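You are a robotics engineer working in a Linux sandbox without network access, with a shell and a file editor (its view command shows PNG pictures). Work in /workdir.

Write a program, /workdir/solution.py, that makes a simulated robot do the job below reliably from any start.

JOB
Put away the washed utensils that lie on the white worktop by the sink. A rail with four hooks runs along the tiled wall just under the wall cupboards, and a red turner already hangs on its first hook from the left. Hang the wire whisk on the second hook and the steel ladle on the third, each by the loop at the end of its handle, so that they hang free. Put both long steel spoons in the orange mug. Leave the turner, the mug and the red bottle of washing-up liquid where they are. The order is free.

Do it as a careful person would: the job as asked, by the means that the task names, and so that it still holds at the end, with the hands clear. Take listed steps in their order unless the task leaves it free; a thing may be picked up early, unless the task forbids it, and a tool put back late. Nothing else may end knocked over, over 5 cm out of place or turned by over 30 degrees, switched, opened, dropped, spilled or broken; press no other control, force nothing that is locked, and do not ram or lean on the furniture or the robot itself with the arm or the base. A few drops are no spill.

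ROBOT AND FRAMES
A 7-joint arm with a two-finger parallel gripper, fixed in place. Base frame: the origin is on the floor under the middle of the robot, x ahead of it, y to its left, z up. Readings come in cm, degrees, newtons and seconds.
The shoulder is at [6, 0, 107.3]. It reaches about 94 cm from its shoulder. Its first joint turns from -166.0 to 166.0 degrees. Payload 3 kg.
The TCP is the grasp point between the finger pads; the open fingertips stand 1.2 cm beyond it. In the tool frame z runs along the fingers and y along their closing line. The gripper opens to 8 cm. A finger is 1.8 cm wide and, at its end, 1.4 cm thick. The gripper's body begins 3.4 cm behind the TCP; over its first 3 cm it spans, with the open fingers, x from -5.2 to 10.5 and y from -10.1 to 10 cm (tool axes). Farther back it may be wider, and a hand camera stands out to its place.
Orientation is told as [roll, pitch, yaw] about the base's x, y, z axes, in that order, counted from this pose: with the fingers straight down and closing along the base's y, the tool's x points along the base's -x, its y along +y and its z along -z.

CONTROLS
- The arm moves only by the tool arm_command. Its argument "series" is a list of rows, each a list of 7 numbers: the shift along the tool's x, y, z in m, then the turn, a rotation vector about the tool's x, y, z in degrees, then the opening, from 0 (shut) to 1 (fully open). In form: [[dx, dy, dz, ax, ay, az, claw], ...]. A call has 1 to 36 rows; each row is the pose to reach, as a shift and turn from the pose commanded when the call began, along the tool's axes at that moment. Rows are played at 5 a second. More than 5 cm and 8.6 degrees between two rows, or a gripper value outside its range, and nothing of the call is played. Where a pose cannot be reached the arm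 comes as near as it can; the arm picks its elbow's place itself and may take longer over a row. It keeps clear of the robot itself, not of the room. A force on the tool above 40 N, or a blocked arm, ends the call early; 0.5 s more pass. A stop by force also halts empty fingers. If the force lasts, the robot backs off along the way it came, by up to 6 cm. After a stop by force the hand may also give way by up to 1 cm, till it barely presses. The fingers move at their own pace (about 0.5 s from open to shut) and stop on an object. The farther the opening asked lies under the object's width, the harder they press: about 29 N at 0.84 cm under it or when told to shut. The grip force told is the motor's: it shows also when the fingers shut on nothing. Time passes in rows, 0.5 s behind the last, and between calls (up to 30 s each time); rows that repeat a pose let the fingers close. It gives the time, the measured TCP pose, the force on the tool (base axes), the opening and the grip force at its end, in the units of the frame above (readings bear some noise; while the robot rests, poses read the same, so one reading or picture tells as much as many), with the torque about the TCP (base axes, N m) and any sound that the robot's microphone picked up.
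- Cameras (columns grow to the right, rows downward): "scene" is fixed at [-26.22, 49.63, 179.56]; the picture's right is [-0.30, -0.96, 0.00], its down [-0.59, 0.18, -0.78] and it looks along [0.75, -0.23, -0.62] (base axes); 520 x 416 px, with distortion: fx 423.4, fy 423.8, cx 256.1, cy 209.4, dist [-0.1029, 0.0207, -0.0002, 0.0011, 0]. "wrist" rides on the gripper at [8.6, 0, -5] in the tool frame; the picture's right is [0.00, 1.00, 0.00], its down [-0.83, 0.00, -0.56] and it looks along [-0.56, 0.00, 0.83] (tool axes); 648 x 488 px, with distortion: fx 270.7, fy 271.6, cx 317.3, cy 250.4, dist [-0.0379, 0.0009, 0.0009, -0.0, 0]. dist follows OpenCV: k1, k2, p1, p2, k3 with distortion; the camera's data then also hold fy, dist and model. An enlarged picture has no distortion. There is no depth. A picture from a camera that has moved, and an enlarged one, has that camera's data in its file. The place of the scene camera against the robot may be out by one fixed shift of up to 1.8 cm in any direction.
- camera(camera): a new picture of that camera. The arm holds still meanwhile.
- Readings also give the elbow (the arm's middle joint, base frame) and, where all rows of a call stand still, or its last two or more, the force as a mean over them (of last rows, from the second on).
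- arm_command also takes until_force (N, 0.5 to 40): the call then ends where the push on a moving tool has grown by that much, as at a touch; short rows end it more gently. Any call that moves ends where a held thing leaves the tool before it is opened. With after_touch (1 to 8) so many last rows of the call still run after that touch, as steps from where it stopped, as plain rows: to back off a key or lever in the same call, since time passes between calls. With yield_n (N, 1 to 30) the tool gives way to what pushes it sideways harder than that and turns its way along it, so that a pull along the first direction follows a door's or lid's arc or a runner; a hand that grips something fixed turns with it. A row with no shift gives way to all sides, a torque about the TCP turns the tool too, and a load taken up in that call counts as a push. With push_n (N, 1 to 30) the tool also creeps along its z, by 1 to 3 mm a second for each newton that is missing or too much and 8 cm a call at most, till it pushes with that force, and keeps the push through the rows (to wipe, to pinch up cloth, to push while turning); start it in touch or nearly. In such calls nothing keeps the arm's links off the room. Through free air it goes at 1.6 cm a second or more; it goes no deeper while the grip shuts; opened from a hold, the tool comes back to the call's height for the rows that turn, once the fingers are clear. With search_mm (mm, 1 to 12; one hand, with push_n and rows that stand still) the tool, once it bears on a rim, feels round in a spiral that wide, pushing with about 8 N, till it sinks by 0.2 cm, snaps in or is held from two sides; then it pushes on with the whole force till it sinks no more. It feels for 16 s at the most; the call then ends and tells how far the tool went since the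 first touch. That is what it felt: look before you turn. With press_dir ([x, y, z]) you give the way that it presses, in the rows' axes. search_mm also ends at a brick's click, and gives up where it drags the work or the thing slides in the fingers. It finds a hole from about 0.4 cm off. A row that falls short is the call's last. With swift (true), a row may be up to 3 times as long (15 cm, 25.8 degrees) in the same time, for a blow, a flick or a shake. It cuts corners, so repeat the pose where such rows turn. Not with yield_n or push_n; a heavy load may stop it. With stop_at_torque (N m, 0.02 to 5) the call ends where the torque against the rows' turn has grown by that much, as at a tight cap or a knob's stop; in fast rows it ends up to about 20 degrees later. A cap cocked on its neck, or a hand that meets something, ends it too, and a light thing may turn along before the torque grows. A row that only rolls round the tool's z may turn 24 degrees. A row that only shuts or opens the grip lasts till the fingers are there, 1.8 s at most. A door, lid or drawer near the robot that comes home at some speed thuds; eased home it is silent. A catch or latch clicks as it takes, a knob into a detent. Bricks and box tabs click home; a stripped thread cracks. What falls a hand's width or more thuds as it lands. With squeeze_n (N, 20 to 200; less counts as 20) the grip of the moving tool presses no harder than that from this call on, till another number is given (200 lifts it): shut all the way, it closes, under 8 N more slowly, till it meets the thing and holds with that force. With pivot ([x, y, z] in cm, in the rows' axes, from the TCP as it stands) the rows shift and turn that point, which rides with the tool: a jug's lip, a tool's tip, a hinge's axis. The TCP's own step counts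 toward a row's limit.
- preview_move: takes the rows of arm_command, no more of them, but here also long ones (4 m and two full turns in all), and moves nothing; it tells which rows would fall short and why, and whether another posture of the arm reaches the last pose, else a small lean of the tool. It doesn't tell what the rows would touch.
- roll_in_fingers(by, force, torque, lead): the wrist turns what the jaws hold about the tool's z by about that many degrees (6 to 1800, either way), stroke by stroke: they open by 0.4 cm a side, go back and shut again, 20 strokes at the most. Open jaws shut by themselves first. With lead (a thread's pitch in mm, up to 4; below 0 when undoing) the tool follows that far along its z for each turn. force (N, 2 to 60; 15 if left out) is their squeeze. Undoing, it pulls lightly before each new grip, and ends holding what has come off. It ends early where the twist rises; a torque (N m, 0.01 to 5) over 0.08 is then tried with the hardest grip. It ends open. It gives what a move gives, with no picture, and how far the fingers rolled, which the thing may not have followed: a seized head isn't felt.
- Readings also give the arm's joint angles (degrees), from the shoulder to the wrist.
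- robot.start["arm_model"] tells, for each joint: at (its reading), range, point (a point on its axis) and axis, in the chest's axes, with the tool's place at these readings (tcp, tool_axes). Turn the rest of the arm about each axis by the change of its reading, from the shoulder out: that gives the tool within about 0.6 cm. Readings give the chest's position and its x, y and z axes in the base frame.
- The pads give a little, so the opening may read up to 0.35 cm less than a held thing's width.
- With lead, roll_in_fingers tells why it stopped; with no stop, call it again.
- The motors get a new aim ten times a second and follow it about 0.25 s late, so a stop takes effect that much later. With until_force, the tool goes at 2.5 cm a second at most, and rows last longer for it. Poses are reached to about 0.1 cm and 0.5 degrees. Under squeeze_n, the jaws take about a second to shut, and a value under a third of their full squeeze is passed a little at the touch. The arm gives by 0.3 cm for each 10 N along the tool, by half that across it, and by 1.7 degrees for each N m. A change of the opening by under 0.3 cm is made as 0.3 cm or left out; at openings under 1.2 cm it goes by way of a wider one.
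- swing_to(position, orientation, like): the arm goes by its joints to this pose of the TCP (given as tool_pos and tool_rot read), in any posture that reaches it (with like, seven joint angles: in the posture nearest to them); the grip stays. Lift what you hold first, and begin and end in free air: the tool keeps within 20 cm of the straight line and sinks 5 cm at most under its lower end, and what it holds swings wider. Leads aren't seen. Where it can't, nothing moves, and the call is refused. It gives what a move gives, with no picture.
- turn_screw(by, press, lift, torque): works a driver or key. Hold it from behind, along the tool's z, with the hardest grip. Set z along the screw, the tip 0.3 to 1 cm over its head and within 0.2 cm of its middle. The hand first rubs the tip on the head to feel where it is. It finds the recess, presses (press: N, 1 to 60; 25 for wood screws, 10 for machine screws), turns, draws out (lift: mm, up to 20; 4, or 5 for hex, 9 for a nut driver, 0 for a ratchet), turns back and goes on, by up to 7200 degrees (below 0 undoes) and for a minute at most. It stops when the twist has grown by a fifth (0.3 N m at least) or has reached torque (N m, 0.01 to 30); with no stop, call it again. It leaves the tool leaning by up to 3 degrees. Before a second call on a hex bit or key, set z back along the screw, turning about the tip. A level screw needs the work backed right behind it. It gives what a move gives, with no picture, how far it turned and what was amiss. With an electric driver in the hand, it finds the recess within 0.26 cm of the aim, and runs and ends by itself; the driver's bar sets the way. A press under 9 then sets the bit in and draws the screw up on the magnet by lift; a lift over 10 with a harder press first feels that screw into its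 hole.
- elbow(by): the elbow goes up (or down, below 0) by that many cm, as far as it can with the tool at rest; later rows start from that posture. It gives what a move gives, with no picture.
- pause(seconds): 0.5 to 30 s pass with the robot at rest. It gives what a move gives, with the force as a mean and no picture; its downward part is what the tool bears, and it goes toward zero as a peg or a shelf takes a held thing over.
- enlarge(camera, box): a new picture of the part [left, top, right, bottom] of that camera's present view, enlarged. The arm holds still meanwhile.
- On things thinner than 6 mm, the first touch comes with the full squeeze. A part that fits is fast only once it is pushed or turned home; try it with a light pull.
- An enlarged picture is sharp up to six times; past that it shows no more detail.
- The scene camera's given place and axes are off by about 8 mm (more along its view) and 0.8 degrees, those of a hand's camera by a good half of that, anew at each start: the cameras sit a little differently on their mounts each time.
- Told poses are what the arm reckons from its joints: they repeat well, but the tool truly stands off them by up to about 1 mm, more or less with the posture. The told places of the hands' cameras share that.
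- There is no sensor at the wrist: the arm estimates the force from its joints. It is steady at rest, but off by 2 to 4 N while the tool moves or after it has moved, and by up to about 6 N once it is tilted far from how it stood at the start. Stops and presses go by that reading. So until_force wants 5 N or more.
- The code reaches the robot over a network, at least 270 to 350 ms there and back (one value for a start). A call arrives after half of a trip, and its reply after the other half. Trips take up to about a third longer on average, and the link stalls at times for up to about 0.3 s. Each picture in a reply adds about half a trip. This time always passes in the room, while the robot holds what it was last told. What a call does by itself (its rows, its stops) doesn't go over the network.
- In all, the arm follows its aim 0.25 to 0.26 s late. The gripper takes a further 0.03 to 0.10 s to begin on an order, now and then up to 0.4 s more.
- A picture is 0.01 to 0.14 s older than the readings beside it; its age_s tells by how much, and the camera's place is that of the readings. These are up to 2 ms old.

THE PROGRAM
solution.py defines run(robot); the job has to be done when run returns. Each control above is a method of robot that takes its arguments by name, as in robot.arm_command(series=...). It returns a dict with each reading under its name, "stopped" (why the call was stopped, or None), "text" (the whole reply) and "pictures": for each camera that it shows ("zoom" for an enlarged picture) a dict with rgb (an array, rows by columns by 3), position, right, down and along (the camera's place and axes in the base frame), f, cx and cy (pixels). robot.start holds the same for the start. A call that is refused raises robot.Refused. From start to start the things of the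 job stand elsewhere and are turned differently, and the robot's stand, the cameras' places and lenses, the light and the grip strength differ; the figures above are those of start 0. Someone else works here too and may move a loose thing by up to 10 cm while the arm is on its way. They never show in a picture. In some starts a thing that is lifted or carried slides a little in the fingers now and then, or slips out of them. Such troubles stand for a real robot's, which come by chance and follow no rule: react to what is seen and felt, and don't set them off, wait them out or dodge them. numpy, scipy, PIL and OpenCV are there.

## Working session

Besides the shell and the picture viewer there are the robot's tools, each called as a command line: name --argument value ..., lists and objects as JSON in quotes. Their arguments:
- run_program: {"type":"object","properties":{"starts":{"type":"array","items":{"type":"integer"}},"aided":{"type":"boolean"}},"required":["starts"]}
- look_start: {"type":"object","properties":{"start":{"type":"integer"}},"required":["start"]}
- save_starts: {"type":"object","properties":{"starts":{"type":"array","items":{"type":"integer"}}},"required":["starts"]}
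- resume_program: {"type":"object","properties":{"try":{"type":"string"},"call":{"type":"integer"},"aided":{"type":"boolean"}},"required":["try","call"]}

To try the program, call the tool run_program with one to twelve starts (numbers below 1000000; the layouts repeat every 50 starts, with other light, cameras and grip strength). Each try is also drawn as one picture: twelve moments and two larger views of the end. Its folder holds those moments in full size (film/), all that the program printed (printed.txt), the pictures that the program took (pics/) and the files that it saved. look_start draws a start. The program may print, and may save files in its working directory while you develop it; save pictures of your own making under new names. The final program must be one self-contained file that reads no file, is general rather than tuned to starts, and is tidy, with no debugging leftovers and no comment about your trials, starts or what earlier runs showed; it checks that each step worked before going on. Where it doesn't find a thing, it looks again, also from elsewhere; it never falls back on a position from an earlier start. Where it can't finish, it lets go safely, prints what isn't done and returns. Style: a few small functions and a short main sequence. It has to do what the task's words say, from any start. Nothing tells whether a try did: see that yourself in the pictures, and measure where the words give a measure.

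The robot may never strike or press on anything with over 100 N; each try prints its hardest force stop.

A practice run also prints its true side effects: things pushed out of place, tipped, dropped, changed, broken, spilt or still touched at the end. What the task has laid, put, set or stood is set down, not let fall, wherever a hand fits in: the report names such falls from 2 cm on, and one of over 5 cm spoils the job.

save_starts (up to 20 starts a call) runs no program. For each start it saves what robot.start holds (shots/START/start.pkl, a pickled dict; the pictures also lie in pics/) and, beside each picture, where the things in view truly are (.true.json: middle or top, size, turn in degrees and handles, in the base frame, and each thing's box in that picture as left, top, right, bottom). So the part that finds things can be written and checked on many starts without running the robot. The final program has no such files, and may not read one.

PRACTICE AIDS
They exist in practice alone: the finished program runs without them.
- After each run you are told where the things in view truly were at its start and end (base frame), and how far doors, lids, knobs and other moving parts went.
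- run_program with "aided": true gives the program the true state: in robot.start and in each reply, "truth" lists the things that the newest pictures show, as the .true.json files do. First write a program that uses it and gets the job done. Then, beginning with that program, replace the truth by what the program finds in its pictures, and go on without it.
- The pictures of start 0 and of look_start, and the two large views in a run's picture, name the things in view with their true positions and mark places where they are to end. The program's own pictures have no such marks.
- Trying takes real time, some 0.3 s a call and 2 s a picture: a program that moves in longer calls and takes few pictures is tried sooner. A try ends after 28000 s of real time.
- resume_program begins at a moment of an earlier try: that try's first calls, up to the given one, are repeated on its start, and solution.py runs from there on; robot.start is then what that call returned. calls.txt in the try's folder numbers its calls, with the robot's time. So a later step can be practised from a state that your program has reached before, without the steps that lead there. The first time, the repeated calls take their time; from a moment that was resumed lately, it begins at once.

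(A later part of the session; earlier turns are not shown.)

run_program --starts '[50,52,55,61,62,64]'

```text
start 50: the program ran to its end; ended at 1473 s after 761 calls; force stops 0; side effects: none; picture: runs/026_start50/film.png
truly, at the start (base frame, cm): long spoon middle [64.1, -4.2, 91.2], turned 153.0 degrees; mug middle [74.0, -10.1, 95.6], turned -127.0 degrees; whisk middle [47.9, 41.2, 93.7], turned -130.0 degrees; ladle middle [45.3, 25.5, 95.4], turned -135.0 degrees; long spoon middle [51.9, 2.8, 91.2], turned 112.0 degrees
truly, at the end (base frame, cm): long spoon middle [75.4, -12.0, 100.1], turned 9.0 degrees; mug middle [74.0, -10.1, 95.6], turned -127.0 degrees; whisk middle [52.9, 68.0, 128.3], turned -40.0 degrees; ladle middle [62.8, 60.4, 127.5], turned 112.0 degrees; third utensil rail hook top [61.2, 61.2, 142.5], turned -45.0 degrees; long spoon middle [74.3, -11.5, 99.9], turned 8.0 degrees; purifier temperature dial middle [80.5, -10.7, 122.5], turned to -0.0 degrees (shut 0.0, open 120.0); purifier half cup key middle [86.7, -15.8, 125.0], slid to -0.0 (shut 0.0, open 0.2); purifier full cup key middle [86.7, -15.8, 122.0], slid to -0.0 (shut 0.0, open 0.2); hot water unlock key middle [86.7, -15.8, 119.0], slid to -0.0 (shut 0.0, open 0.2); food waste dryer stop key middle [78.0, 9.4, 98.0], slid to -0.0 (shut 0.0, open 0.2); food waste dryer start key middle [74.5, 13.0, 98.0], slid to -0.0 (shut 0.0, open 0.2); waste dryer lid middle [84.0, 18.9, 113.8], turned to -0.0 degrees (shut 0.0, open 95.0)
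truly, parts that move: tap spout turns from 0 (shut) to 60 (open) degrees: 0 at the start, 0 to 0 on the way, 0 at the end; waste dryer lid turns from 0 (shut) to 95 (open) degrees: -0 at the start, -0 to -0 on the way, -0 at the end; food waste dryer start key slides from 0 (shut) to 2 (open) mm: -0 at the start, -0 to -0 on the way, -0 at the end; purifier temperature dial turns from 0 (shut) to 120 (open) degrees: -0 at the start, -0 to -0 on the way, -0 at the end; purifier half cup key slides from 0 (shut) to 2 (open) mm: -0 at the start, -0 to -0 on the way, -0 at the end; purifier full cup key slides from 0 (shut) to 2 (open) mm: -0 at the start, -0 to -0 on the way, -0 at the end; hot water unlock key slides from 0 (shut) to 2 (open) mm: -0 at the start, -0 to -0 on the way, -0 at the end; food waste dryer stop key slides from 0 (shut) to 2 (open) mm: -0 at the start, -0 to -0 on the way, -0 at the end
Trouble: the arm stopped: stopped in row 5: the held thing left the tool; the commanded pose is now the measured one
Trouble: the arm can't get there
Trouble: the arm can't get there
Trouble: the arm stopped: stopped in row 3: the held thing left the tool; the commanded pose is now the measured one
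Trouble: the arm stopped: stopped in row 3: the held thing left the tool; the commanded pose is now the measured one
Trouble: the arm can't get there
Trouble: the arm can't get there
Trouble: no free place to look from
Trouble: the arm can't get there
Trouble: no free place to look from
Trouble: the arm can't get there
Not put away: ladle, whisk

start 52: the program ran to its end; ended at 738 s after 380 calls; force stops 1, the hardest at 40 N; side effects: none; picture: runs/026_start52/film.png
truly, at the start (base frame, cm): long spoon middle [55.5, -47.6, 91.2], turned -12.0 degrees; mug middle [43.5, -67.6, 95.6], turned 171.0 degrees; whisk middle [55.0, -7.0, 93.7], turned -172.0 degrees; ladle middle [50.0, -19.0, 95.4], turned 180.0 degrees; long spoon middle [38.3, -46.1, 91.2], turned -95.0 degrees
truly, at the end (base frame, cm): long spoon middle [46.5, -70.8, 99.9], turned 49.0 degrees; mug middle [43.5, -67.7, 95.6], turned 172.0 degrees; whisk middle [85.4, 5.6, 128.3], turned -85.0 degrees; ladle middle [86.9, -6.9, 127.5], turned 74.0 degrees; long spoon middle [47.5, -70.6, 100.0], turned 48.0 degrees; purifier temperature dial middle [49.4, -69.5, 122.5], turned to -0.0 degrees (shut 0.0, open 120.0); hot water unlock key middle [50.1, -77.5, 119.0], slid to -0.0 (shut 0.0, open 0.2); purifier full cup key middle [50.1, -77.5, 122.0], slid to -0.0 (shut 0.0, open 0.2); purifier half cup key middle [50.1, -77.5, 125.0], slid to -0.0 (shut 0.0, open 0.2); food waste dryer stop key middle [61.8, -53.5, 98.0], slid to -0.0 (shut 0.0, open 0.2); food waste dryer start key middle [61.8, -48.5, 98.0], slid to -0.0 (shut 0.0, open 0.2); waste dryer lid middle [72.8, -51.0, 113.8], turned to -0.0 degrees (shut 0.0, open 95.0); food waste dryer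 middle [73.0, -51.0, 101.0], turned -90.0 degrees
truly, parts that move: waste dryer lid turns from 0 (shut) to 95 (open) degrees: -0 at the start, -0 to -0 on the way, -0 at the end; food waste dryer start key slides from 0 (shut) to 2 (open) mm: -0 at the start, -0 to -0 on the way, -0 at the end; purifier temperature dial turns from 0 (shut) to 120 (open) degrees: -0 at the start, -0 to -0 on the way, -0 at the end; food waste dryer stop key slides from 0 (shut) to 2 (open) mm: -0 at the start, -0 to -0 on the way, -0 at the end; purifier half cup key slides from 0 (shut) to 2 (open) mm: -0 at the start, -0 to -0 on the way, -0 at the end; purifier full cup key slides from 0 (shut) to 2 (open) mm: -0 at the start, -0 to -0 on the way, -0 at the end; hot water unlock key slides from 0 (shut) to 2 (open) mm: -0 at the start, -0 to -0 on the way, -0 at the end; tap lever turns from 0 (shut) to 40 (open) degrees: -0 at the start, -0 to -0 on the way, -0 at the end
Trouble: the ladle is no longer where it was seen
All is put away.

start 55: the program ran to its end; ended at 1614 s after 775 calls; force stops 0; side effects: none; picture: runs/026_start55/film.png
truly, at the start (base frame, cm): long spoon middle [41.7, 14.9, 91.2], turned -135.0 degrees; mug middle [62.5, -16.5, 95.6], turned -25.0 degrees; whisk middle [27.6, 45.3, 93.7], turned 42.0 degrees; second utensil rail hook top [39.9, 75.3, 142.5], turned -45.0 degrees; ladle middle [31.1, 32.5, 95.4], turned -135.0 degrees; third utensil rail hook top [47.0, 68.2, 142.5], turned -45.0 degrees; long spoon middle [49.8, 31.1, 91.2], turned 123.0 degrees
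truly, at the end (base frame, cm): long spoon middle [63.7, -17.4, 100.0], turned 54.0 degrees; mug middle [62.4, -16.4, 95.6], turned -25.0 degrees; whisk middle [33.2, 31.0, 93.7], turned -135.0 degrees; second utensil rail hook top [39.9, 75.3, 142.5], turned -45.0 degrees; ladle middle [48.5, 67.2, 127.5], turned 119.0 degrees; third utensil rail hook top [47.0, 68.2, 142.5], turned -45.0 degrees; long spoon middle [63.9, -16.0, 100.3], turned 59.0 degrees; purifier temperature dial middle [66.4, -3.6, 122.5], turned to -0.0 degrees (shut 0.0, open 120.0); purifier half cup key middle [72.6, -8.7, 125.0], slid to -0.0 (shut 0.0, open 0.2); purifier full cup key middle [72.6, -8.7, 122.0], slid to -0.0 (shut 0.0, open 0.2); hot water unlock key middle [72.6, -8.7, 119.0], slid to -0.0 (shut 0.0, open 0.2); food waste dryer stop key middle [63.9, 16.5, 98.0], slid to -0.0 (shut 0.0, open 0.2); waste dryer lid middle [69.8, 26.0, 113.8], turned to -0.0 degrees (shut 0.0, open 95.0); food waste dryer start key middle [60.3, 20.1, 98.0], slid to -0.0 (shut 0.0, open 0.2)
truly, parts that move: waste dryer lid turns from 0 (shut) to 95 (open) degrees: -0 at the start, -0 to -0 on the way, -0 at the end; food waste dryer start key slides from 0 (shut) to 2 (open) mm: -0 at the start, -0 to -0 on the way, -0 at the end; purifier temperature dial turns from 0 (shut) to 120 (open) degrees: -0 at the start, -0 to -0 on the way, -0 at the end; hot water unlock key slides from 0 (shut) to 2 (open) mm: -0 at the start, -0 to -0 on the way, -0 at the end; food waste dryer stop key slides from 0 (shut) to 2 (open) mm: -0 at the start, -0 to -0 on the way, -0 at the end; purifier full cup key slides from 0 (shut) to 2 (open) mm: -0 at the start, -0 to -0 on the way, -0 at the end;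 tap spout turns from 0 (shut) to 60 (open) degrees: 0 at the start, 0 to 0 on the way, 0 at the end; tap lever turns from 0 (shut) to 40 (open) degrees: -0 at the start, -0 to -0 on the way, -0 at the end
Trouble: the whisk's loop would not go over its hook
Trouble: the arm can't get there
Trouble: the arm can't get there
Trouble: the whisk's loop can't be made out
Trouble: the arm stopped: stopped in row 1: the held thing left the tool; the commanded pose is now the measured one
Trouble: the arm can't get there
Trouble: the fingers met something on their way to the ladle
Trouble: the whisk's loop can't be made out
Trouble: the arm can't get there
Trouble: the second spoon is not between the fingers
Trouble: the arm can't get there
Not put away: ladle, whisk, second spoon

start 61: the program ran to its end; ended at 1452 s after 735 calls; force stops 0; side effects: none; picture: runs/026_start61/film.png
truly, at the start (base frame, cm): long spoon middle [70.8, 7.2, 91.2], turned 148.0 degrees; mug middle [73.6, -9.9, 95.6], turned 170.0 degrees; whisk middle [41.0, 36.8, 93.7], turned -135.0 degrees; ladle middle [46.9, 30.3, 95.4], turned -133.0 degrees; third utensil rail hook top [64.7, 64.7, 142.5], turned -45.0 degrees; long spoon middle [56.9, 16.7, 91.2], turned -135.0 degrees
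truly, at the end (base frame, cm): long spoon middle [78.3, -11.4, 99.9], turned 98.0 degrees; mug middle [73.6, -9.9, 95.6], turned 170.0 degrees; whisk middle [56.4, 71.5, 128.3], turned -40.0 degrees; ladle middle [66.2, 63.7, 127.5], turned 119.0 degrees; third utensil rail hook top [64.7, 64.7, 142.5], turned -45.0 degrees; long spoon middle [78.9, -10.5, 100.0], turned 96.0 degrees; purifier temperature dial middle [84.1, -7.1, 122.5], turned to -0.0 degrees (shut 0.0, open 120.0); purifier half cup key middle [90.3, -12.3, 125.0], slid to -0.0 (shut 0.0, open 0.2); purifier full cup key middle [90.3, -12.3, 122.0], slid to -0.0 (shut 0.0, open 0.2); hot water unlock key middle [90.3, -12.3, 119.0], slid to -0.0 (shut 0.0, open 0.2); food waste dryer stop key middle [81.6, 13.0, 98.0], slid to -0.0 (shut 0.0, open 0.2); food waste dryer start key middle [78.0, 16.5, 98.0], slid to -0.0 (shut 0.0, open 0.2); waste dryer lid middle [87.5, 22.5, 113.8], turned to -0.0 degrees (shut 0.0, open 95.0)
truly, parts that move: waste dryer lid turns from 0 (shut) to 95 (open) degrees: -0 at the start, -0 to -0 on the way, -0 at the end; food waste dryer start key slides from 0 (shut) to 2 (open) mm: -0 at the start, -0 to -0 on the way, -0 at the end; purifier temperature dial turns from 0 (shut) to 120 (open) degrees: -0 at the start, -0 to -0 on the way, -0 at the end; food waste dryer stop key slides from 0 (shut) to 2 (open) mm: -0 at the start, -0 to -0 on the way, -0 at the end; purifier half cup key slides from 0 (shut) to 2 (open) mm: -0 at the start, -0 to -0 on the way, -0 at the end; purifier full cup key slides from 0 (shut) to 2 (open) mm: -0 at the start, -0 to -0 on the way, -0 at the end; hot water unlock key slides from 0 (shut) to 2 (open) mm: -0 at the start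, -0 to -0 on the way, -0 at the end; tap spout turns from 0 (shut) to 60 (open) degrees: 0 at the start, 0 to 0 on the way, 0 at the end
Trouble: the ladle is no longer where it was seen
Trouble: the arm can't get there
Trouble: the arm can't get there
Trouble: the arm can't get there
Trouble: the arm can't get there
Trouble: the arm can't get there
Trouble: the arm can't get there
Trouble: the arm can't get there
Trouble: the arm can't get there
Trouble: the arm can't get there
Not put away: ladle

start 62: the program ran to its end; ended at 1363 s after 706 calls; force stops 0; side effects: none; picture: runs/026_start62/film.png
truly, at the start (base frame, cm): long spoon middle [55.7, 14.8, 91.2], turned -134.0 degrees; mug middle [66.5, 17.9, 95.6], turned -48.0 degrees; whisk middle [38.8, 44.6, 93.7], turned 50.0 degrees; second utensil rail hook top [54.1, 75.3, 142.5], turned -45.0 degrees; ladle middle [45.3, 32.5, 95.4], turned -135.0 degrees; third utensil rail hook top [61.2, 68.2, 142.5], turned -45.0 degrees; long spoon middle [53.4, 20.2, 91.2], turned -135.0 degrees
truly, at the end (base frame, cm): long spoon middle [67.0, 21.1, 101.0], turned 135.0 degrees; mug middle [66.5, 17.9, 95.6], turned -48.0 degrees; whisk middle [52.8, 75.0, 128.3], turned -40.0 degrees; second utensil rail hook top [54.1, 75.3, 142.5], turned -45.0 degrees; ladle middle [62.7, 67.2, 127.5], turned 119.0 degrees; third utensil rail hook top [61.2, 68.2, 142.5], turned -45.0 degrees; long spoon middle [67.6, 21.5, 101.1], turned 135.0 degrees; purifier temperature dial middle [80.5, -3.6, 122.5], turned to -0.0 degrees (shut 0.0, open 120.0); purifier half cup key middle [86.7, -8.7, 125.0], slid to -0.0 (shut 0.0, open 0.2); purifier full cup key middle [86.7, -8.7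, 122.0], slid to -0.0 (shut 0.0, open 0.2); hot water unlock key middle [86.7, -8.7, 119.0], slid to -0.0 (shut 0.0, open 0.2); food waste dryer stop key middle [78.0, 16.5, 98.0], slid to -0.0 (shut 0.0, open 0.2); food waste dryer start key middle [74.5, 20.0, 98.0], slid to -0.0 (shut 0.0, open 0.2); waste dryer lid middle [84.0, 26.0, 113.8], turned to -0.0 degrees (shut 0.0, open 95.0)
truly, parts that move: waste dryer lid turns from 0 (shut) to 95 (open) degrees: -0 at the start, -0 to -0 on the way, -0 at the end; food waste dryer start key slides from 0 (shut) to 2 (open) mm: -0 at the start, -0 to -0 on the way, -0 at the end; purifier temperature dial turns from 0 (shut) to 120 (open) degrees: -0 at the start, -0 to -0 on the way, -0 at the end; purifier half cup key slides from 0 (shut) to 2 (open) mm: -0 at the start, -0 to -0 on the way, -0 at the end; food waste dryer stop key slides from 0 (shut) to 2 (open) mm: -0 at the start, -0 to -0 on the way, -0 at the end; purifier full cup key slides from 0 (shut) to 2 (open) mm: -0 at the start, -0 to -0 on the way, -0 at the end; hot water unlock key slides from 0 (shut) to 2 (open) mm: -0 at the start, -0 to -0 on the way, -0 at the end; tap spout turns from 0 (shut) to 60 (open) degrees: 0 at the start, 0 to 0 on the way, 0 at the end
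Trouble: the arm can't get there
Trouble: the arm can't get there
Trouble: the arm can't get there
Trouble: the arm can't get there
Trouble: the arm can't get there
Trouble: the arm can't get there
Trouble: the arm can't get there
Trouble: the arm can't get there
Trouble: the first spoon is no longer where it was seen
Trouble: the arm can't get there
Not put away: ladle, first spoon

start 64: the program ran to its end; ended at 1592 s after 701 calls; force stops 0; side effects: none; picture: runs/026_start64/film.png
truly, at the start (base frame, cm): long spoon middle [46.1, 21.5, 91.2], turned -135.0 degrees; mug middle [54.8, -5.7, 95.6], turned -161.0 degrees; whisk middle [24.4, 52.7, 93.7], turned -137.0 degrees; ladle middle [24.0, 39.6, 95.4], turned -135.0 degrees; long spoon middle [30.8, 13.0, 91.2], turned -116.0 degrees
truly, at the end (base frame, cm): long spoon middle [59.6, -11.0, 91.4], turned -87.0 degrees; mug middle [54.8, -5.7, 95.6], turned -161.0 degrees; whisk middle [31.7, 82.1, 128.3], turned -39.0 degrees; ladle middle [41.5, 74.3, 127.5], turned 119.0 degrees; third utensil rail hook top [40.0, 75.3, 142.5], turned -45.0 degrees; long spoon middle [54.4, -2.7, 99.7], turned -136.0 degrees; purifier temperature dial middle [59.3, 3.5, 122.5], turned to -0.0 degrees (shut 0.0, open 120.0); purifier half cup key middle [65.5, -1.7, 125.0], slid to -0.0 (shut 0.0, open 0.2); purifier full cup key middle [65.5, -1.7, 122.0], slid to -0.0 (shut 0.0, open 0.2); hot water unlock key middle [65.5, -1.7, 119.0], slid to -0.0 (shut 0.0, open 0.2); waste dryer lid middle [62.9, 33.2, 114.3], turned to 2.6 degrees (shut 0.0, open 95.0); food waste dryer start key middle [53.3, 27.1, 98.0], slid to -0.0 (shut 0.0, open 0.2); food waste dryer stop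 key middle [56.8, 23.6, 98.0], slid to -0.0 (shut 0.0, open 0.2); scrap bucket middle [62.9, 33.2, 106.8], turned -45.0 degrees
truly, parts that move: food waste dryer start key slides from 0 (shut) to 2 (open) mm: -0 at the start, -0 to -0 on the way, -0 at the end; waste dryer lid turns from 0 (shut) to 95 (open) degrees: -0 at the start, -0 to 6.3 on the way, 2.6 at the end; food waste dryer stop key slides from 0 (shut) to 2 (open) mm: -0 at the start, -0 to -0 on the way, -0 at the end; purifier temperature dial turns from 0 (shut) to 120 (open) degrees: -0 at the start, -0 to -0 on the way, -0 at the end; purifier half cup key slides from 0 (shut) to 2 (open) mm: -0 at the start, -0 to -0 on the way, -0 at the end; purifier full cup key slides from 0 (shut) to 2 (open) mm: -0 at the start, -0 to -0 on the way, -0 at the end; hot water unlock key slides from 0 (shut) to 2 (open) mm: -0 at the start, -0 to -0 on the way, -0 at the end; tap spout turns from 0 (shut) to 60 (open) degrees: 0 at the start, 0 to 0 on the way, 0 at the end
Trouble: the arm stopped: the arm was blocked (arm near the robot's body); the commanded pose is now the measured one
Trouble: the arm can't get there
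Trouble: the arm can't get there
Trouble: the arm can't get there
Trouble: the arm can't get there
Trouble: the arm can't get there
Trouble: the arm can't get there
Trouble: the arm can't get there
Trouble: the first spoon is no longer where it was seen
Trouble: the arm can't get there
Not put away: ladle, first spoon, second spoon
```

```bash
cd /workdir; cat > sum.sh <<'E'
#!/bin/sh
n=${1:-$(ls /workdir/runs | tail -1 | cut -c1-3)}
for d in /workdir/runs/${n}_*; do echo "== $(basename $d) $(tail -1 $d/log.txt | cut -d' ' -f1) $(tail -1 $d/printed.txt | cut -c1-100)"; grep "FAILED\|refused\|lay down" $d/log.txt | cut -c1-200; done
E
chmod +x sum.sh; ./sum.sh
```

```text
== 026_start50 [1472/2281] Not put away: ladle, whisk
[442/705] FAILED the arm stopped: stopped in row 5: the held thing left the tool; the commanded pose is now the measured one
[526/837] FAILED the arm can't get there
[610/961] FAILED the arm can't get there
[684/1079] FAILED the arm stopped: stopped in row 3: the held thing left the tool; the commanded pose is now the measured one
[853/1333] FAILED the arm stopped: stopped in row 3: the held thing left the tool; the commanded pose is now the measured one
[1008/1559] FAILED the arm can't get there
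[1088/1682] FAILED the arm can't get there
[1177/1816] FAILED no free place to look from
[1271/1949] FAILED the arm can't get there
[1363/2095] FAILED no free place to look from
[1448/2222] FAILED the arm can't get there
== 026_start52 [737/1159] All is put away.
[120/204] FAILED the ladle is no longer where it was seen
== 026_start55 [1614/2554] Not put away: ladle, whisk, second spoon
[404/666] FAILED the whisk's loop would not go over its hook
[406/671] lay down whisk [-22.   -26.    91.98   0.     4.1    0.  ]
[506/835] FAILED the arm can't get there
[615/1007] FAILED the arm can't get there
[745/1207] FAILED the whisk's loop can't be made out
[813/1307] FAILED the arm stopped: stopped in row 1: the held thing left the tool; the commanded pose is now the measured one
[1089/1738] FAILED the arm can't get there
[1207/1930] FAILED the fingers met something on their way to the ladle
[1329/2112] FAILED the whisk's loop can't be made out
[1413/2245] FAILED the arm can't get there
[1484/2347] FAILED the second spoon is not between the fingers
[1580/2488] FAILED the arm can't get there
== 026_start61 [1452/2226] Not put away: ladle
[634/1006] FAILED the ladle is no longer where it was seen
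[720/1138] FAILED the arm can't get there
[807/1267] FAILED the arm can't get there
[917/1437] FAILED the arm can't get there
[1000/1553] FAILED the arm can't get there
[1082/1677] FAILED the arm can't get there
[1173/1810] FAILED the arm can't get there
[1257/1925] FAILED the arm can't get there
[1342/2053] FAILED the arm can't get there
[1433/2174] FAILED the arm can't get there
== 026_start62 [1362/2048] Not put away: ladle, first spoon
[513/788] FAILED the arm can't get there
[602/915] FAILED the arm can't get there
[718/1087] FAILED the arm can't get there
[806/1213] FAILED the arm can't get there
[903/1356] FAILED the arm can't get there
[992/1483] FAILED the arm can't get there
[1079/1606] FAILED the arm can't get there
[1176/1753] FAILED the arm can't get there
[1248/1856] FAILED the first spoon is no longer where it was seen
[1330/1970] FAILED the arm can't get there
== 026_start64 [1591/2694] Not put away: ladle, first spoon, second spoon
[11/22] FAILED the arm stopped: the arm was blocked (arm near the robot's body); the commanded pose is now the measured one
[130/257] FAILED the arm can't get there
[238/430] FAILED the arm can't get there
[363/640] FAILED the arm can't get there
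[1024/1765] FAILED the arm can't get there
[1130/1922] FAILED the arm can't get there
[1259/2139] FAILED the arm can't get there
[1393/2369] FAILED the arm can't get there
[1459/2475] FAILED the first spoon is no longer where it was seen
[1555/2620] FAILED the arm can't get there
```

```bash
cd /workdir; for s in 50 52 55 61 62 64; do echo == $s; grep "spot" runs/026_start$s/log.txt | head -20 | sed 's/spot //; s/ spoon//' | awk '{printf "%s ", $0; if (NR%5==0) print ""}' | sed 's/\[[0-9]*\/[0-9]*\] //g; s/  */ /g; s/\.[0-9][0-9]\]/]/g' | cut -c1-260; done
```

```text
== 50
mug 0.67 [-39.47 -69] -177.98 ladle 0.64 [-23.06 -24] -0.22 first 0.92 [-33.89 -54] 18.25 second 0.75 [-37.97 -48] -23.59 whisk 0.51 [ -9.66 -13] 4.56 
mug 0.76 [-39.67 -68] -172.38 first 0.96 [-33.86 -52] 33.21 second 0.71 [-38.48 -48] -22.34 ladle 0.46 [-55.12 -89] 173.52 whisk 0.24 [-66.15 -82] -109.40 
mug 0.70 [-39.3 -68] -173.50 ladle 0.46 [ 2.54 -33] -96.04 first 0.90 [-33.24 -52] 32.76 second 0.75 [-38.39 -48] -23.10 whisk 0.30 [-57. -13] 46.43 
mug 0.76 [-39.66 -68] -172.94 ladle 0.51 [-50.66 -62] -149.42 first 0.74 [-38.41 -48.6 ] -22.72 second 0.41 [-24.06 -91] -3.02 whisk 0.25 [-63.93 -16] -64.76 
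== 52
mug 0.81 [-41.3 -72] 169.90 ladle 0.71 [-22.71 -24. ] -0.37 first 0.84 [-58.74 -49] 174.53 second 0.80 [-33.52 -62] -102.97 whisk 0.59 [-18. -9] 8.50 
mug 0.81 [-41.3 -72] 170.61 ladle 0.73 [-24.22 -33] 0.87 first 0.84 [-33.39 -62] -102.48 second 0.64 [-58.75 -49.5 ] 172.91 whisk 0.64 [-17.54 -9] 8.64 
mug 0.70 [-41.31 -72] 167.94 ladle 0.32 [ 4.38 -33] -93.25 first 0.30 [-57.35 -63] 65.06 second 0.27 [-64.98 -72] -111.13 whisk 0.25 [-64.84 -81] -114.18 
== 55
mug 0.72 [-49.74 -78] -71.41 ladle 0.66 [-22.73 -24] -0.22 first 1.07 [-14.26 -40] -12.58 second 0.84 [-41.82 -33] 90.49 whisk 0.53 [-44.15 -12] 178.14 
mug 0.54 [-49.54 -78] 125.72 first 1.04 [-14.26 -40] -12.37 second 0.84 [-41.58 -33] 89.89 whisk 0.57 [-21.91 -26] 2.09 ladle 0.44 [ 3.2 -32] -95.23 
mug 0.65 [-49.8 -78] -71.98 ladle 0.44 [-23.46 -26] 0.12 first 0.84 [-14.21 -40] -12.73 second 0.63 [-41.81 -33.3 ] 90.03 whisk 0.34 [-69.04 -51] -137.14 
mug 0.50 [-49.68 -79] 121.85 ladle 0.51 [-44.16 -27] -177.44 first 1.01 [-14.27 -40] -12.22 second 0.82 [-41.85 -33] 91.20 whisk 0.50 [-49.54 -26] -179.39 
== 61
mug 0.71 [-45.64 -70] 123.82 ladle 0.70 [-23.5 -21] 2.36 first 0.97 [-26.3 -52] 14.15 second 0.86 [-39.8 -27] 90.53 whisk 0.56 [-22.85 -12] 0.06 
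mug 0.66 [-45.62 -70] 125.78 ladle 0.50 [-59.75 -63] 69.04 first 0.36 [-57.9 -12] 44.12 second 0.36 [-57.9 -12] 44.14 whisk 0.35 [-56.85 -12] 46.75 
mug 0.66 [-45.57 -70] 125.87 ladle 0.49 [ 2.95 -31] -95.92 first 0.31 [ -3.69 -45] -1.48 second 0.31 [ -3.69 -45] -1.47 whisk 0.26 [-57.49 -13] 90.56 
mug 0.63 [-45.6 -70] 125.02 ladle 0.50 [ 4. -36] -93.51 first 0.40 [ -3.88 -45] -1.46 second 0.39 [ -3.84 -45] -1.62 whisk 0.37 [-56.99 -12] 47.42 
== 62
mug 0.69 [-31.94 -47] -95.45 ladle 0.76 [-22.77 -24] -0.23 first 0.78 [-39.92 -27] 91.18 second 0.69 [-41.9 -33] 90.57 whisk 0.54 [-46.71 -12.3 ] -174.19 
mug 0.72 [-31.92 -47] -93.55 ladle 0.52 [ 4.03 -36] -93.32 first 0.35 [ -4.06 -45] -1.26 second 0.34 [ -4.11 -45] -1.38 whisk 0.27 [-16.68 -45] -178.14 
mug 0.66 [-31.93 -47] -95.83 ladle 0.53 [ 3.32 -36] -95.66 first 0.23 [-65.35 -42] 89.25 second 0.23 [-66.9 -73] -90.16 whisk 0.23 [-59.47 -22.1 ] 47.68 
mug 0.71 [-31.9 -47] -93.86 ladle 0.52 [ 4.02 -36] -93.38 first 0.33 [-60.07 -56] -90.15 second 0.33 [-60.04 -56] -90.08 whisk 0.31 [-56.81 -17] 47.63 
== 64
mug 0.77 [-45.32 -78] 152.87 ladle 0.66 [-23.2 -23] -0.10 first 0.87 [-33.89 -41] 90.13 second 0.80 [-54.1 -37] 109.33 whisk 0.62 [-13.03 -15] -1.39 
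mug 0.79 [-45.31 -78] 150.97 ladle 0.66 [-22.79 -24] -0.19 first 0.90 [-34.06 -41] 90.45 second 0.78 [-54.17 -37] 109.19 whisk 0.47 [-12.78 -15] -1.66 
mug 0.72 [-45.3 -78] 150.05 ladle 0.62 [-21.93 -24] 0.11 first 0.75 [-33.87 -42] 91.13 second 0.72 [-54.27 -38] 109.52 whisk 0.57 [-12.99 -15] -1.04 
mug 0.80 [-45.25 -78] 151.23 ladle 0.71 [-22.77 -24] 0.50 first 0.89 [-34.06 -41] 90.49 second 0.80 [-54.16 -37] 109.25 whisk 0.49 [-12.89 -15] -1.63 
```

```bash
cd /workdir && grep -v "spot\|planned" runs/026_start64/log.txt | cut -c1-150 | head -70
```

```text
[11/22] FAILED the arm stopped: the arm was blocked (arm near the robot's body); the commanded pose is now the measured one
[130/257] hook ladle 1.00 [ -0.21  -9.86 142.42] [6, 7]
[130/257] FAILED the arm can't get there
[238/430] hook ladle 0.93 [ -0.33  -9.27 142.31] [12, 13]
[238/430] FAILED the arm can't get there
[363/640] hook ladle 1.01 [ -0.51  -9.66 142.42] [19, 20]
[363/640] FAILED the arm can't get there
[482/840] hook whisk 0.91 [ -0.36   0.71 142.33] [25, 26]
[494/853] close whisk 0.97 [-0.42  0.37 -0.03 -0.02 -0.    0.29] 27
[504/869] close whisk 0.76 [-0.2   0.23 -0.01 -0.06  0.    0.78] 29
[504/872] loop 0.63 [-13.37 -14.59  91.92] 16.96 [28, 30]
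[511/880] close whisk 0.79 [  0.02  -0.13   0.1  -16.88   0.38  -1.4 ] 31
[513/884] close whisk 0.84 [ -0.07   0.08  -0.03 -16.99   0.05   0.36] 32
[517/888] down [-0.    0.01 -0.03  0.05 -0.12 -0.13] [0.0, -0.1, 0.5] None
[519/891] grip 1.96 39.50
[522/899] held whisk 0.97 [ 0.03  0.21 -0.    0.    0.    0.01] 1.96 33
[522/900] plan 0 [array([-86., -51.,  16.]), array([-63., -75.,  -7.])] [  81.91   19.05    1.75   83.58 -111.94   75.64 -145.62]
[532/917] held whisk 1.20 [ 0.08 -0.21  0.   -0.   -0.   -0.37] 1.96 34
[538/929] hook again 0.78 [ 0.09 -0.23  0.03] [35, 36, 37]
[538/932] held whisk 1.29 [ 0.03 -0.02 -0.   -0.    0.   -0.04] 1.96 38
[544/939] lowered 0 [-1.35  0.01  1.03] [-2.0, -2.4, -0.7] None
[546/941] tug [-1.43 -0.    0.86] [-2.2, 1.4, -1.0] stopped in row 5: the force on the tool changed by as much as was asked; the commanded pose now li
[550/948] swung [-5.4, -2.6, 2.8] None
[563/965] hangs whisk 0.98 [ 0.4   0.62 -0.46  0.   -0.27 -0.85] 39
[588/1002] close first spoon 0.95 [ 0.07 -0.17  0.    0.02 -0.   -0.74] 40
[591/1005] close first spoon 0.74 [ 0.08 -0.06  0.   -0.01  0.    0.55] 41
[595/1009] down [ 0.03  0.04  0.05 -0.2   0.06  0.21] [0.4, -0.7, 2.3] None
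[597/1011] grip 0.84 38.60
[600/1018] held first spoon 0.48 [ 0.14  0.12 -0.    0.    0.   -0.89] 0.84 42
[600/1018] held first spoon 0.60 [ 0.09  0.07 -0.33  0.   -9.46  0.34] 0.84 42
[600/1020] mug plan (315, 24, 30) 3 [-40.91 -36.09  10.14 144.96  43.48  62.34  95.84]
[620/1062] held first spoon 0.55 [-0.01 -0.   -0.   -0.   -0.    0.45] 0.84 43
[620/1062] held first spoon 0.80 [ -0.24   0.04  -0.69   0.   -21.95  -1.06] 0.84 43
[620/1066] close mug 0.91 [-0.07 -0.36  0.    0.   -0.    1.68] 44
[631/1086] lowered 0.03 [1.0, -1.2, -0.4] None 0.84
[638/1097] stands 0.41 159.03 [ 0.05  0.09 -0.44  0.   -9.58  1.6 ] 45
[642/1103] stands 0.63 97.58 [ -0.03  -0.52   1.28   0.   -14.9   -6.47] 46
[642/1104] slide second spoon [12.  0.  0.] [-13.56   0.     1.22 177.27   0.    31.26] 3
[662/1139] close second spoon 0.81 [ 0.2  -0.09  0.    0.01 -0.   -0.34] 47
[679/1163] slid [-2.9, -0.8, 7.1] None
[687/1180] close second spoon 1.10 [-0.06 -0.21 -0.    0.02  0.   -0.92] 48
[689/1183] close second spoon 1.07 [-0.02 -0.01 -0.   -0.   -0.    0.09] 49
[694/1188] down [ 0.06  0.03 -0.02  0.09 -0.   -0.13] [-1.1, -0.8, 1.2] None
[695/1190] grip 0.76 39.20
[699/1198] held second spoon 1.25 [ 0.02  0.11 -0.    0.    0.   -0.24] 0.76 50
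[699/1199] mug plan (90, 24, -30) 1 [-44.65  14.39  18.81  87.89  22.78 100.39  52.01]
[714/1235] held second spoon 0.91 [ 0.07  0.02 -0.   -0.    0.    0.08] 0.76 51
[714/1238] close mug 0.86 [ 0.15  0.04  0.    0.   -0.    1.88] 52
[725/1255] lowered 0.02 [-1.2, 0.4, -1.5] None 0.76
[734/1270] stands 1.31 87.38 [-0.52  0.11 -0.64  0.   10.57  0.86] 53
[827/1437] hook ladle 0.92 [ -0.3   -9.31 142.38] [54, 55]
[847/1465] close ladle 0.74 [ 0.08  0.07 -0.01 -0.04  0.   -0.38] 56
[849/1468] close ladle 0.67 [-0.33  0.28  0.03 -0.04  0.   -0.4 ] 57
[853/1472] down [-0.01 -0.03  0.01 -0.11 -0.    0.12] [0.5, 0.0, 1.4] None
[855/1474] grip 1.12 39.30
[858/1483] held ladle 1.20 [ 0.09  0.2   0.   -0.   -0.    0.06] 1.12 58
[858/1484] plan 0 [array([ 83., -62.,  48.]), array([ 83., -62.,  48.])] [ 52.87  19.9    2.34  88.55 102.71  79.74  89.54]
[881/1526] held ladle 0.55 [ 0.02 -0.    0.    0.   -0.   -0.23] 1.12 59
[881/1526] held ladle 0.83 [ 0.   -0.04 -0.17  0.    0.98 -0.39] 1.12 59
[891/1542] lowered 0 [-0.15  0.91  0.11] [-2.1, -1.5, -1.5] stopped in row 20: the force on the tool changed by as much as was asked; the commanded po
[891/1543] held ladle 1.09 [ 0.04  0.09 -0.    0.   -0.    0.05] 1.12 60
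[892/1546] swung [-1.7, -0.5, -2.0] None
[911/1575] hangs ladle 0.74 [ 0.36 -0.92 -0.01 -0.   -3.77  8.18] 61
[1024/1765] hook ladle 0.93 [ -0.48  -9.31 142.45] [67, 68]
[1024/1765] FAILED the arm can't get there
[1130/1922] hook ladle 0.90 [ -0.24  -9.18 142.48] [73, 74]
[1130/1922] FAILED the arm can't get there
[1259/2139] hook ladle 0.70 [ -0.52  -9.22 142.44] [80, 81]
[1259/2139] FAILED the arm can't get there
[1393/2369] hook ladle 0.77 [ -0.4   -9.37 142.38] [86, 87]
```

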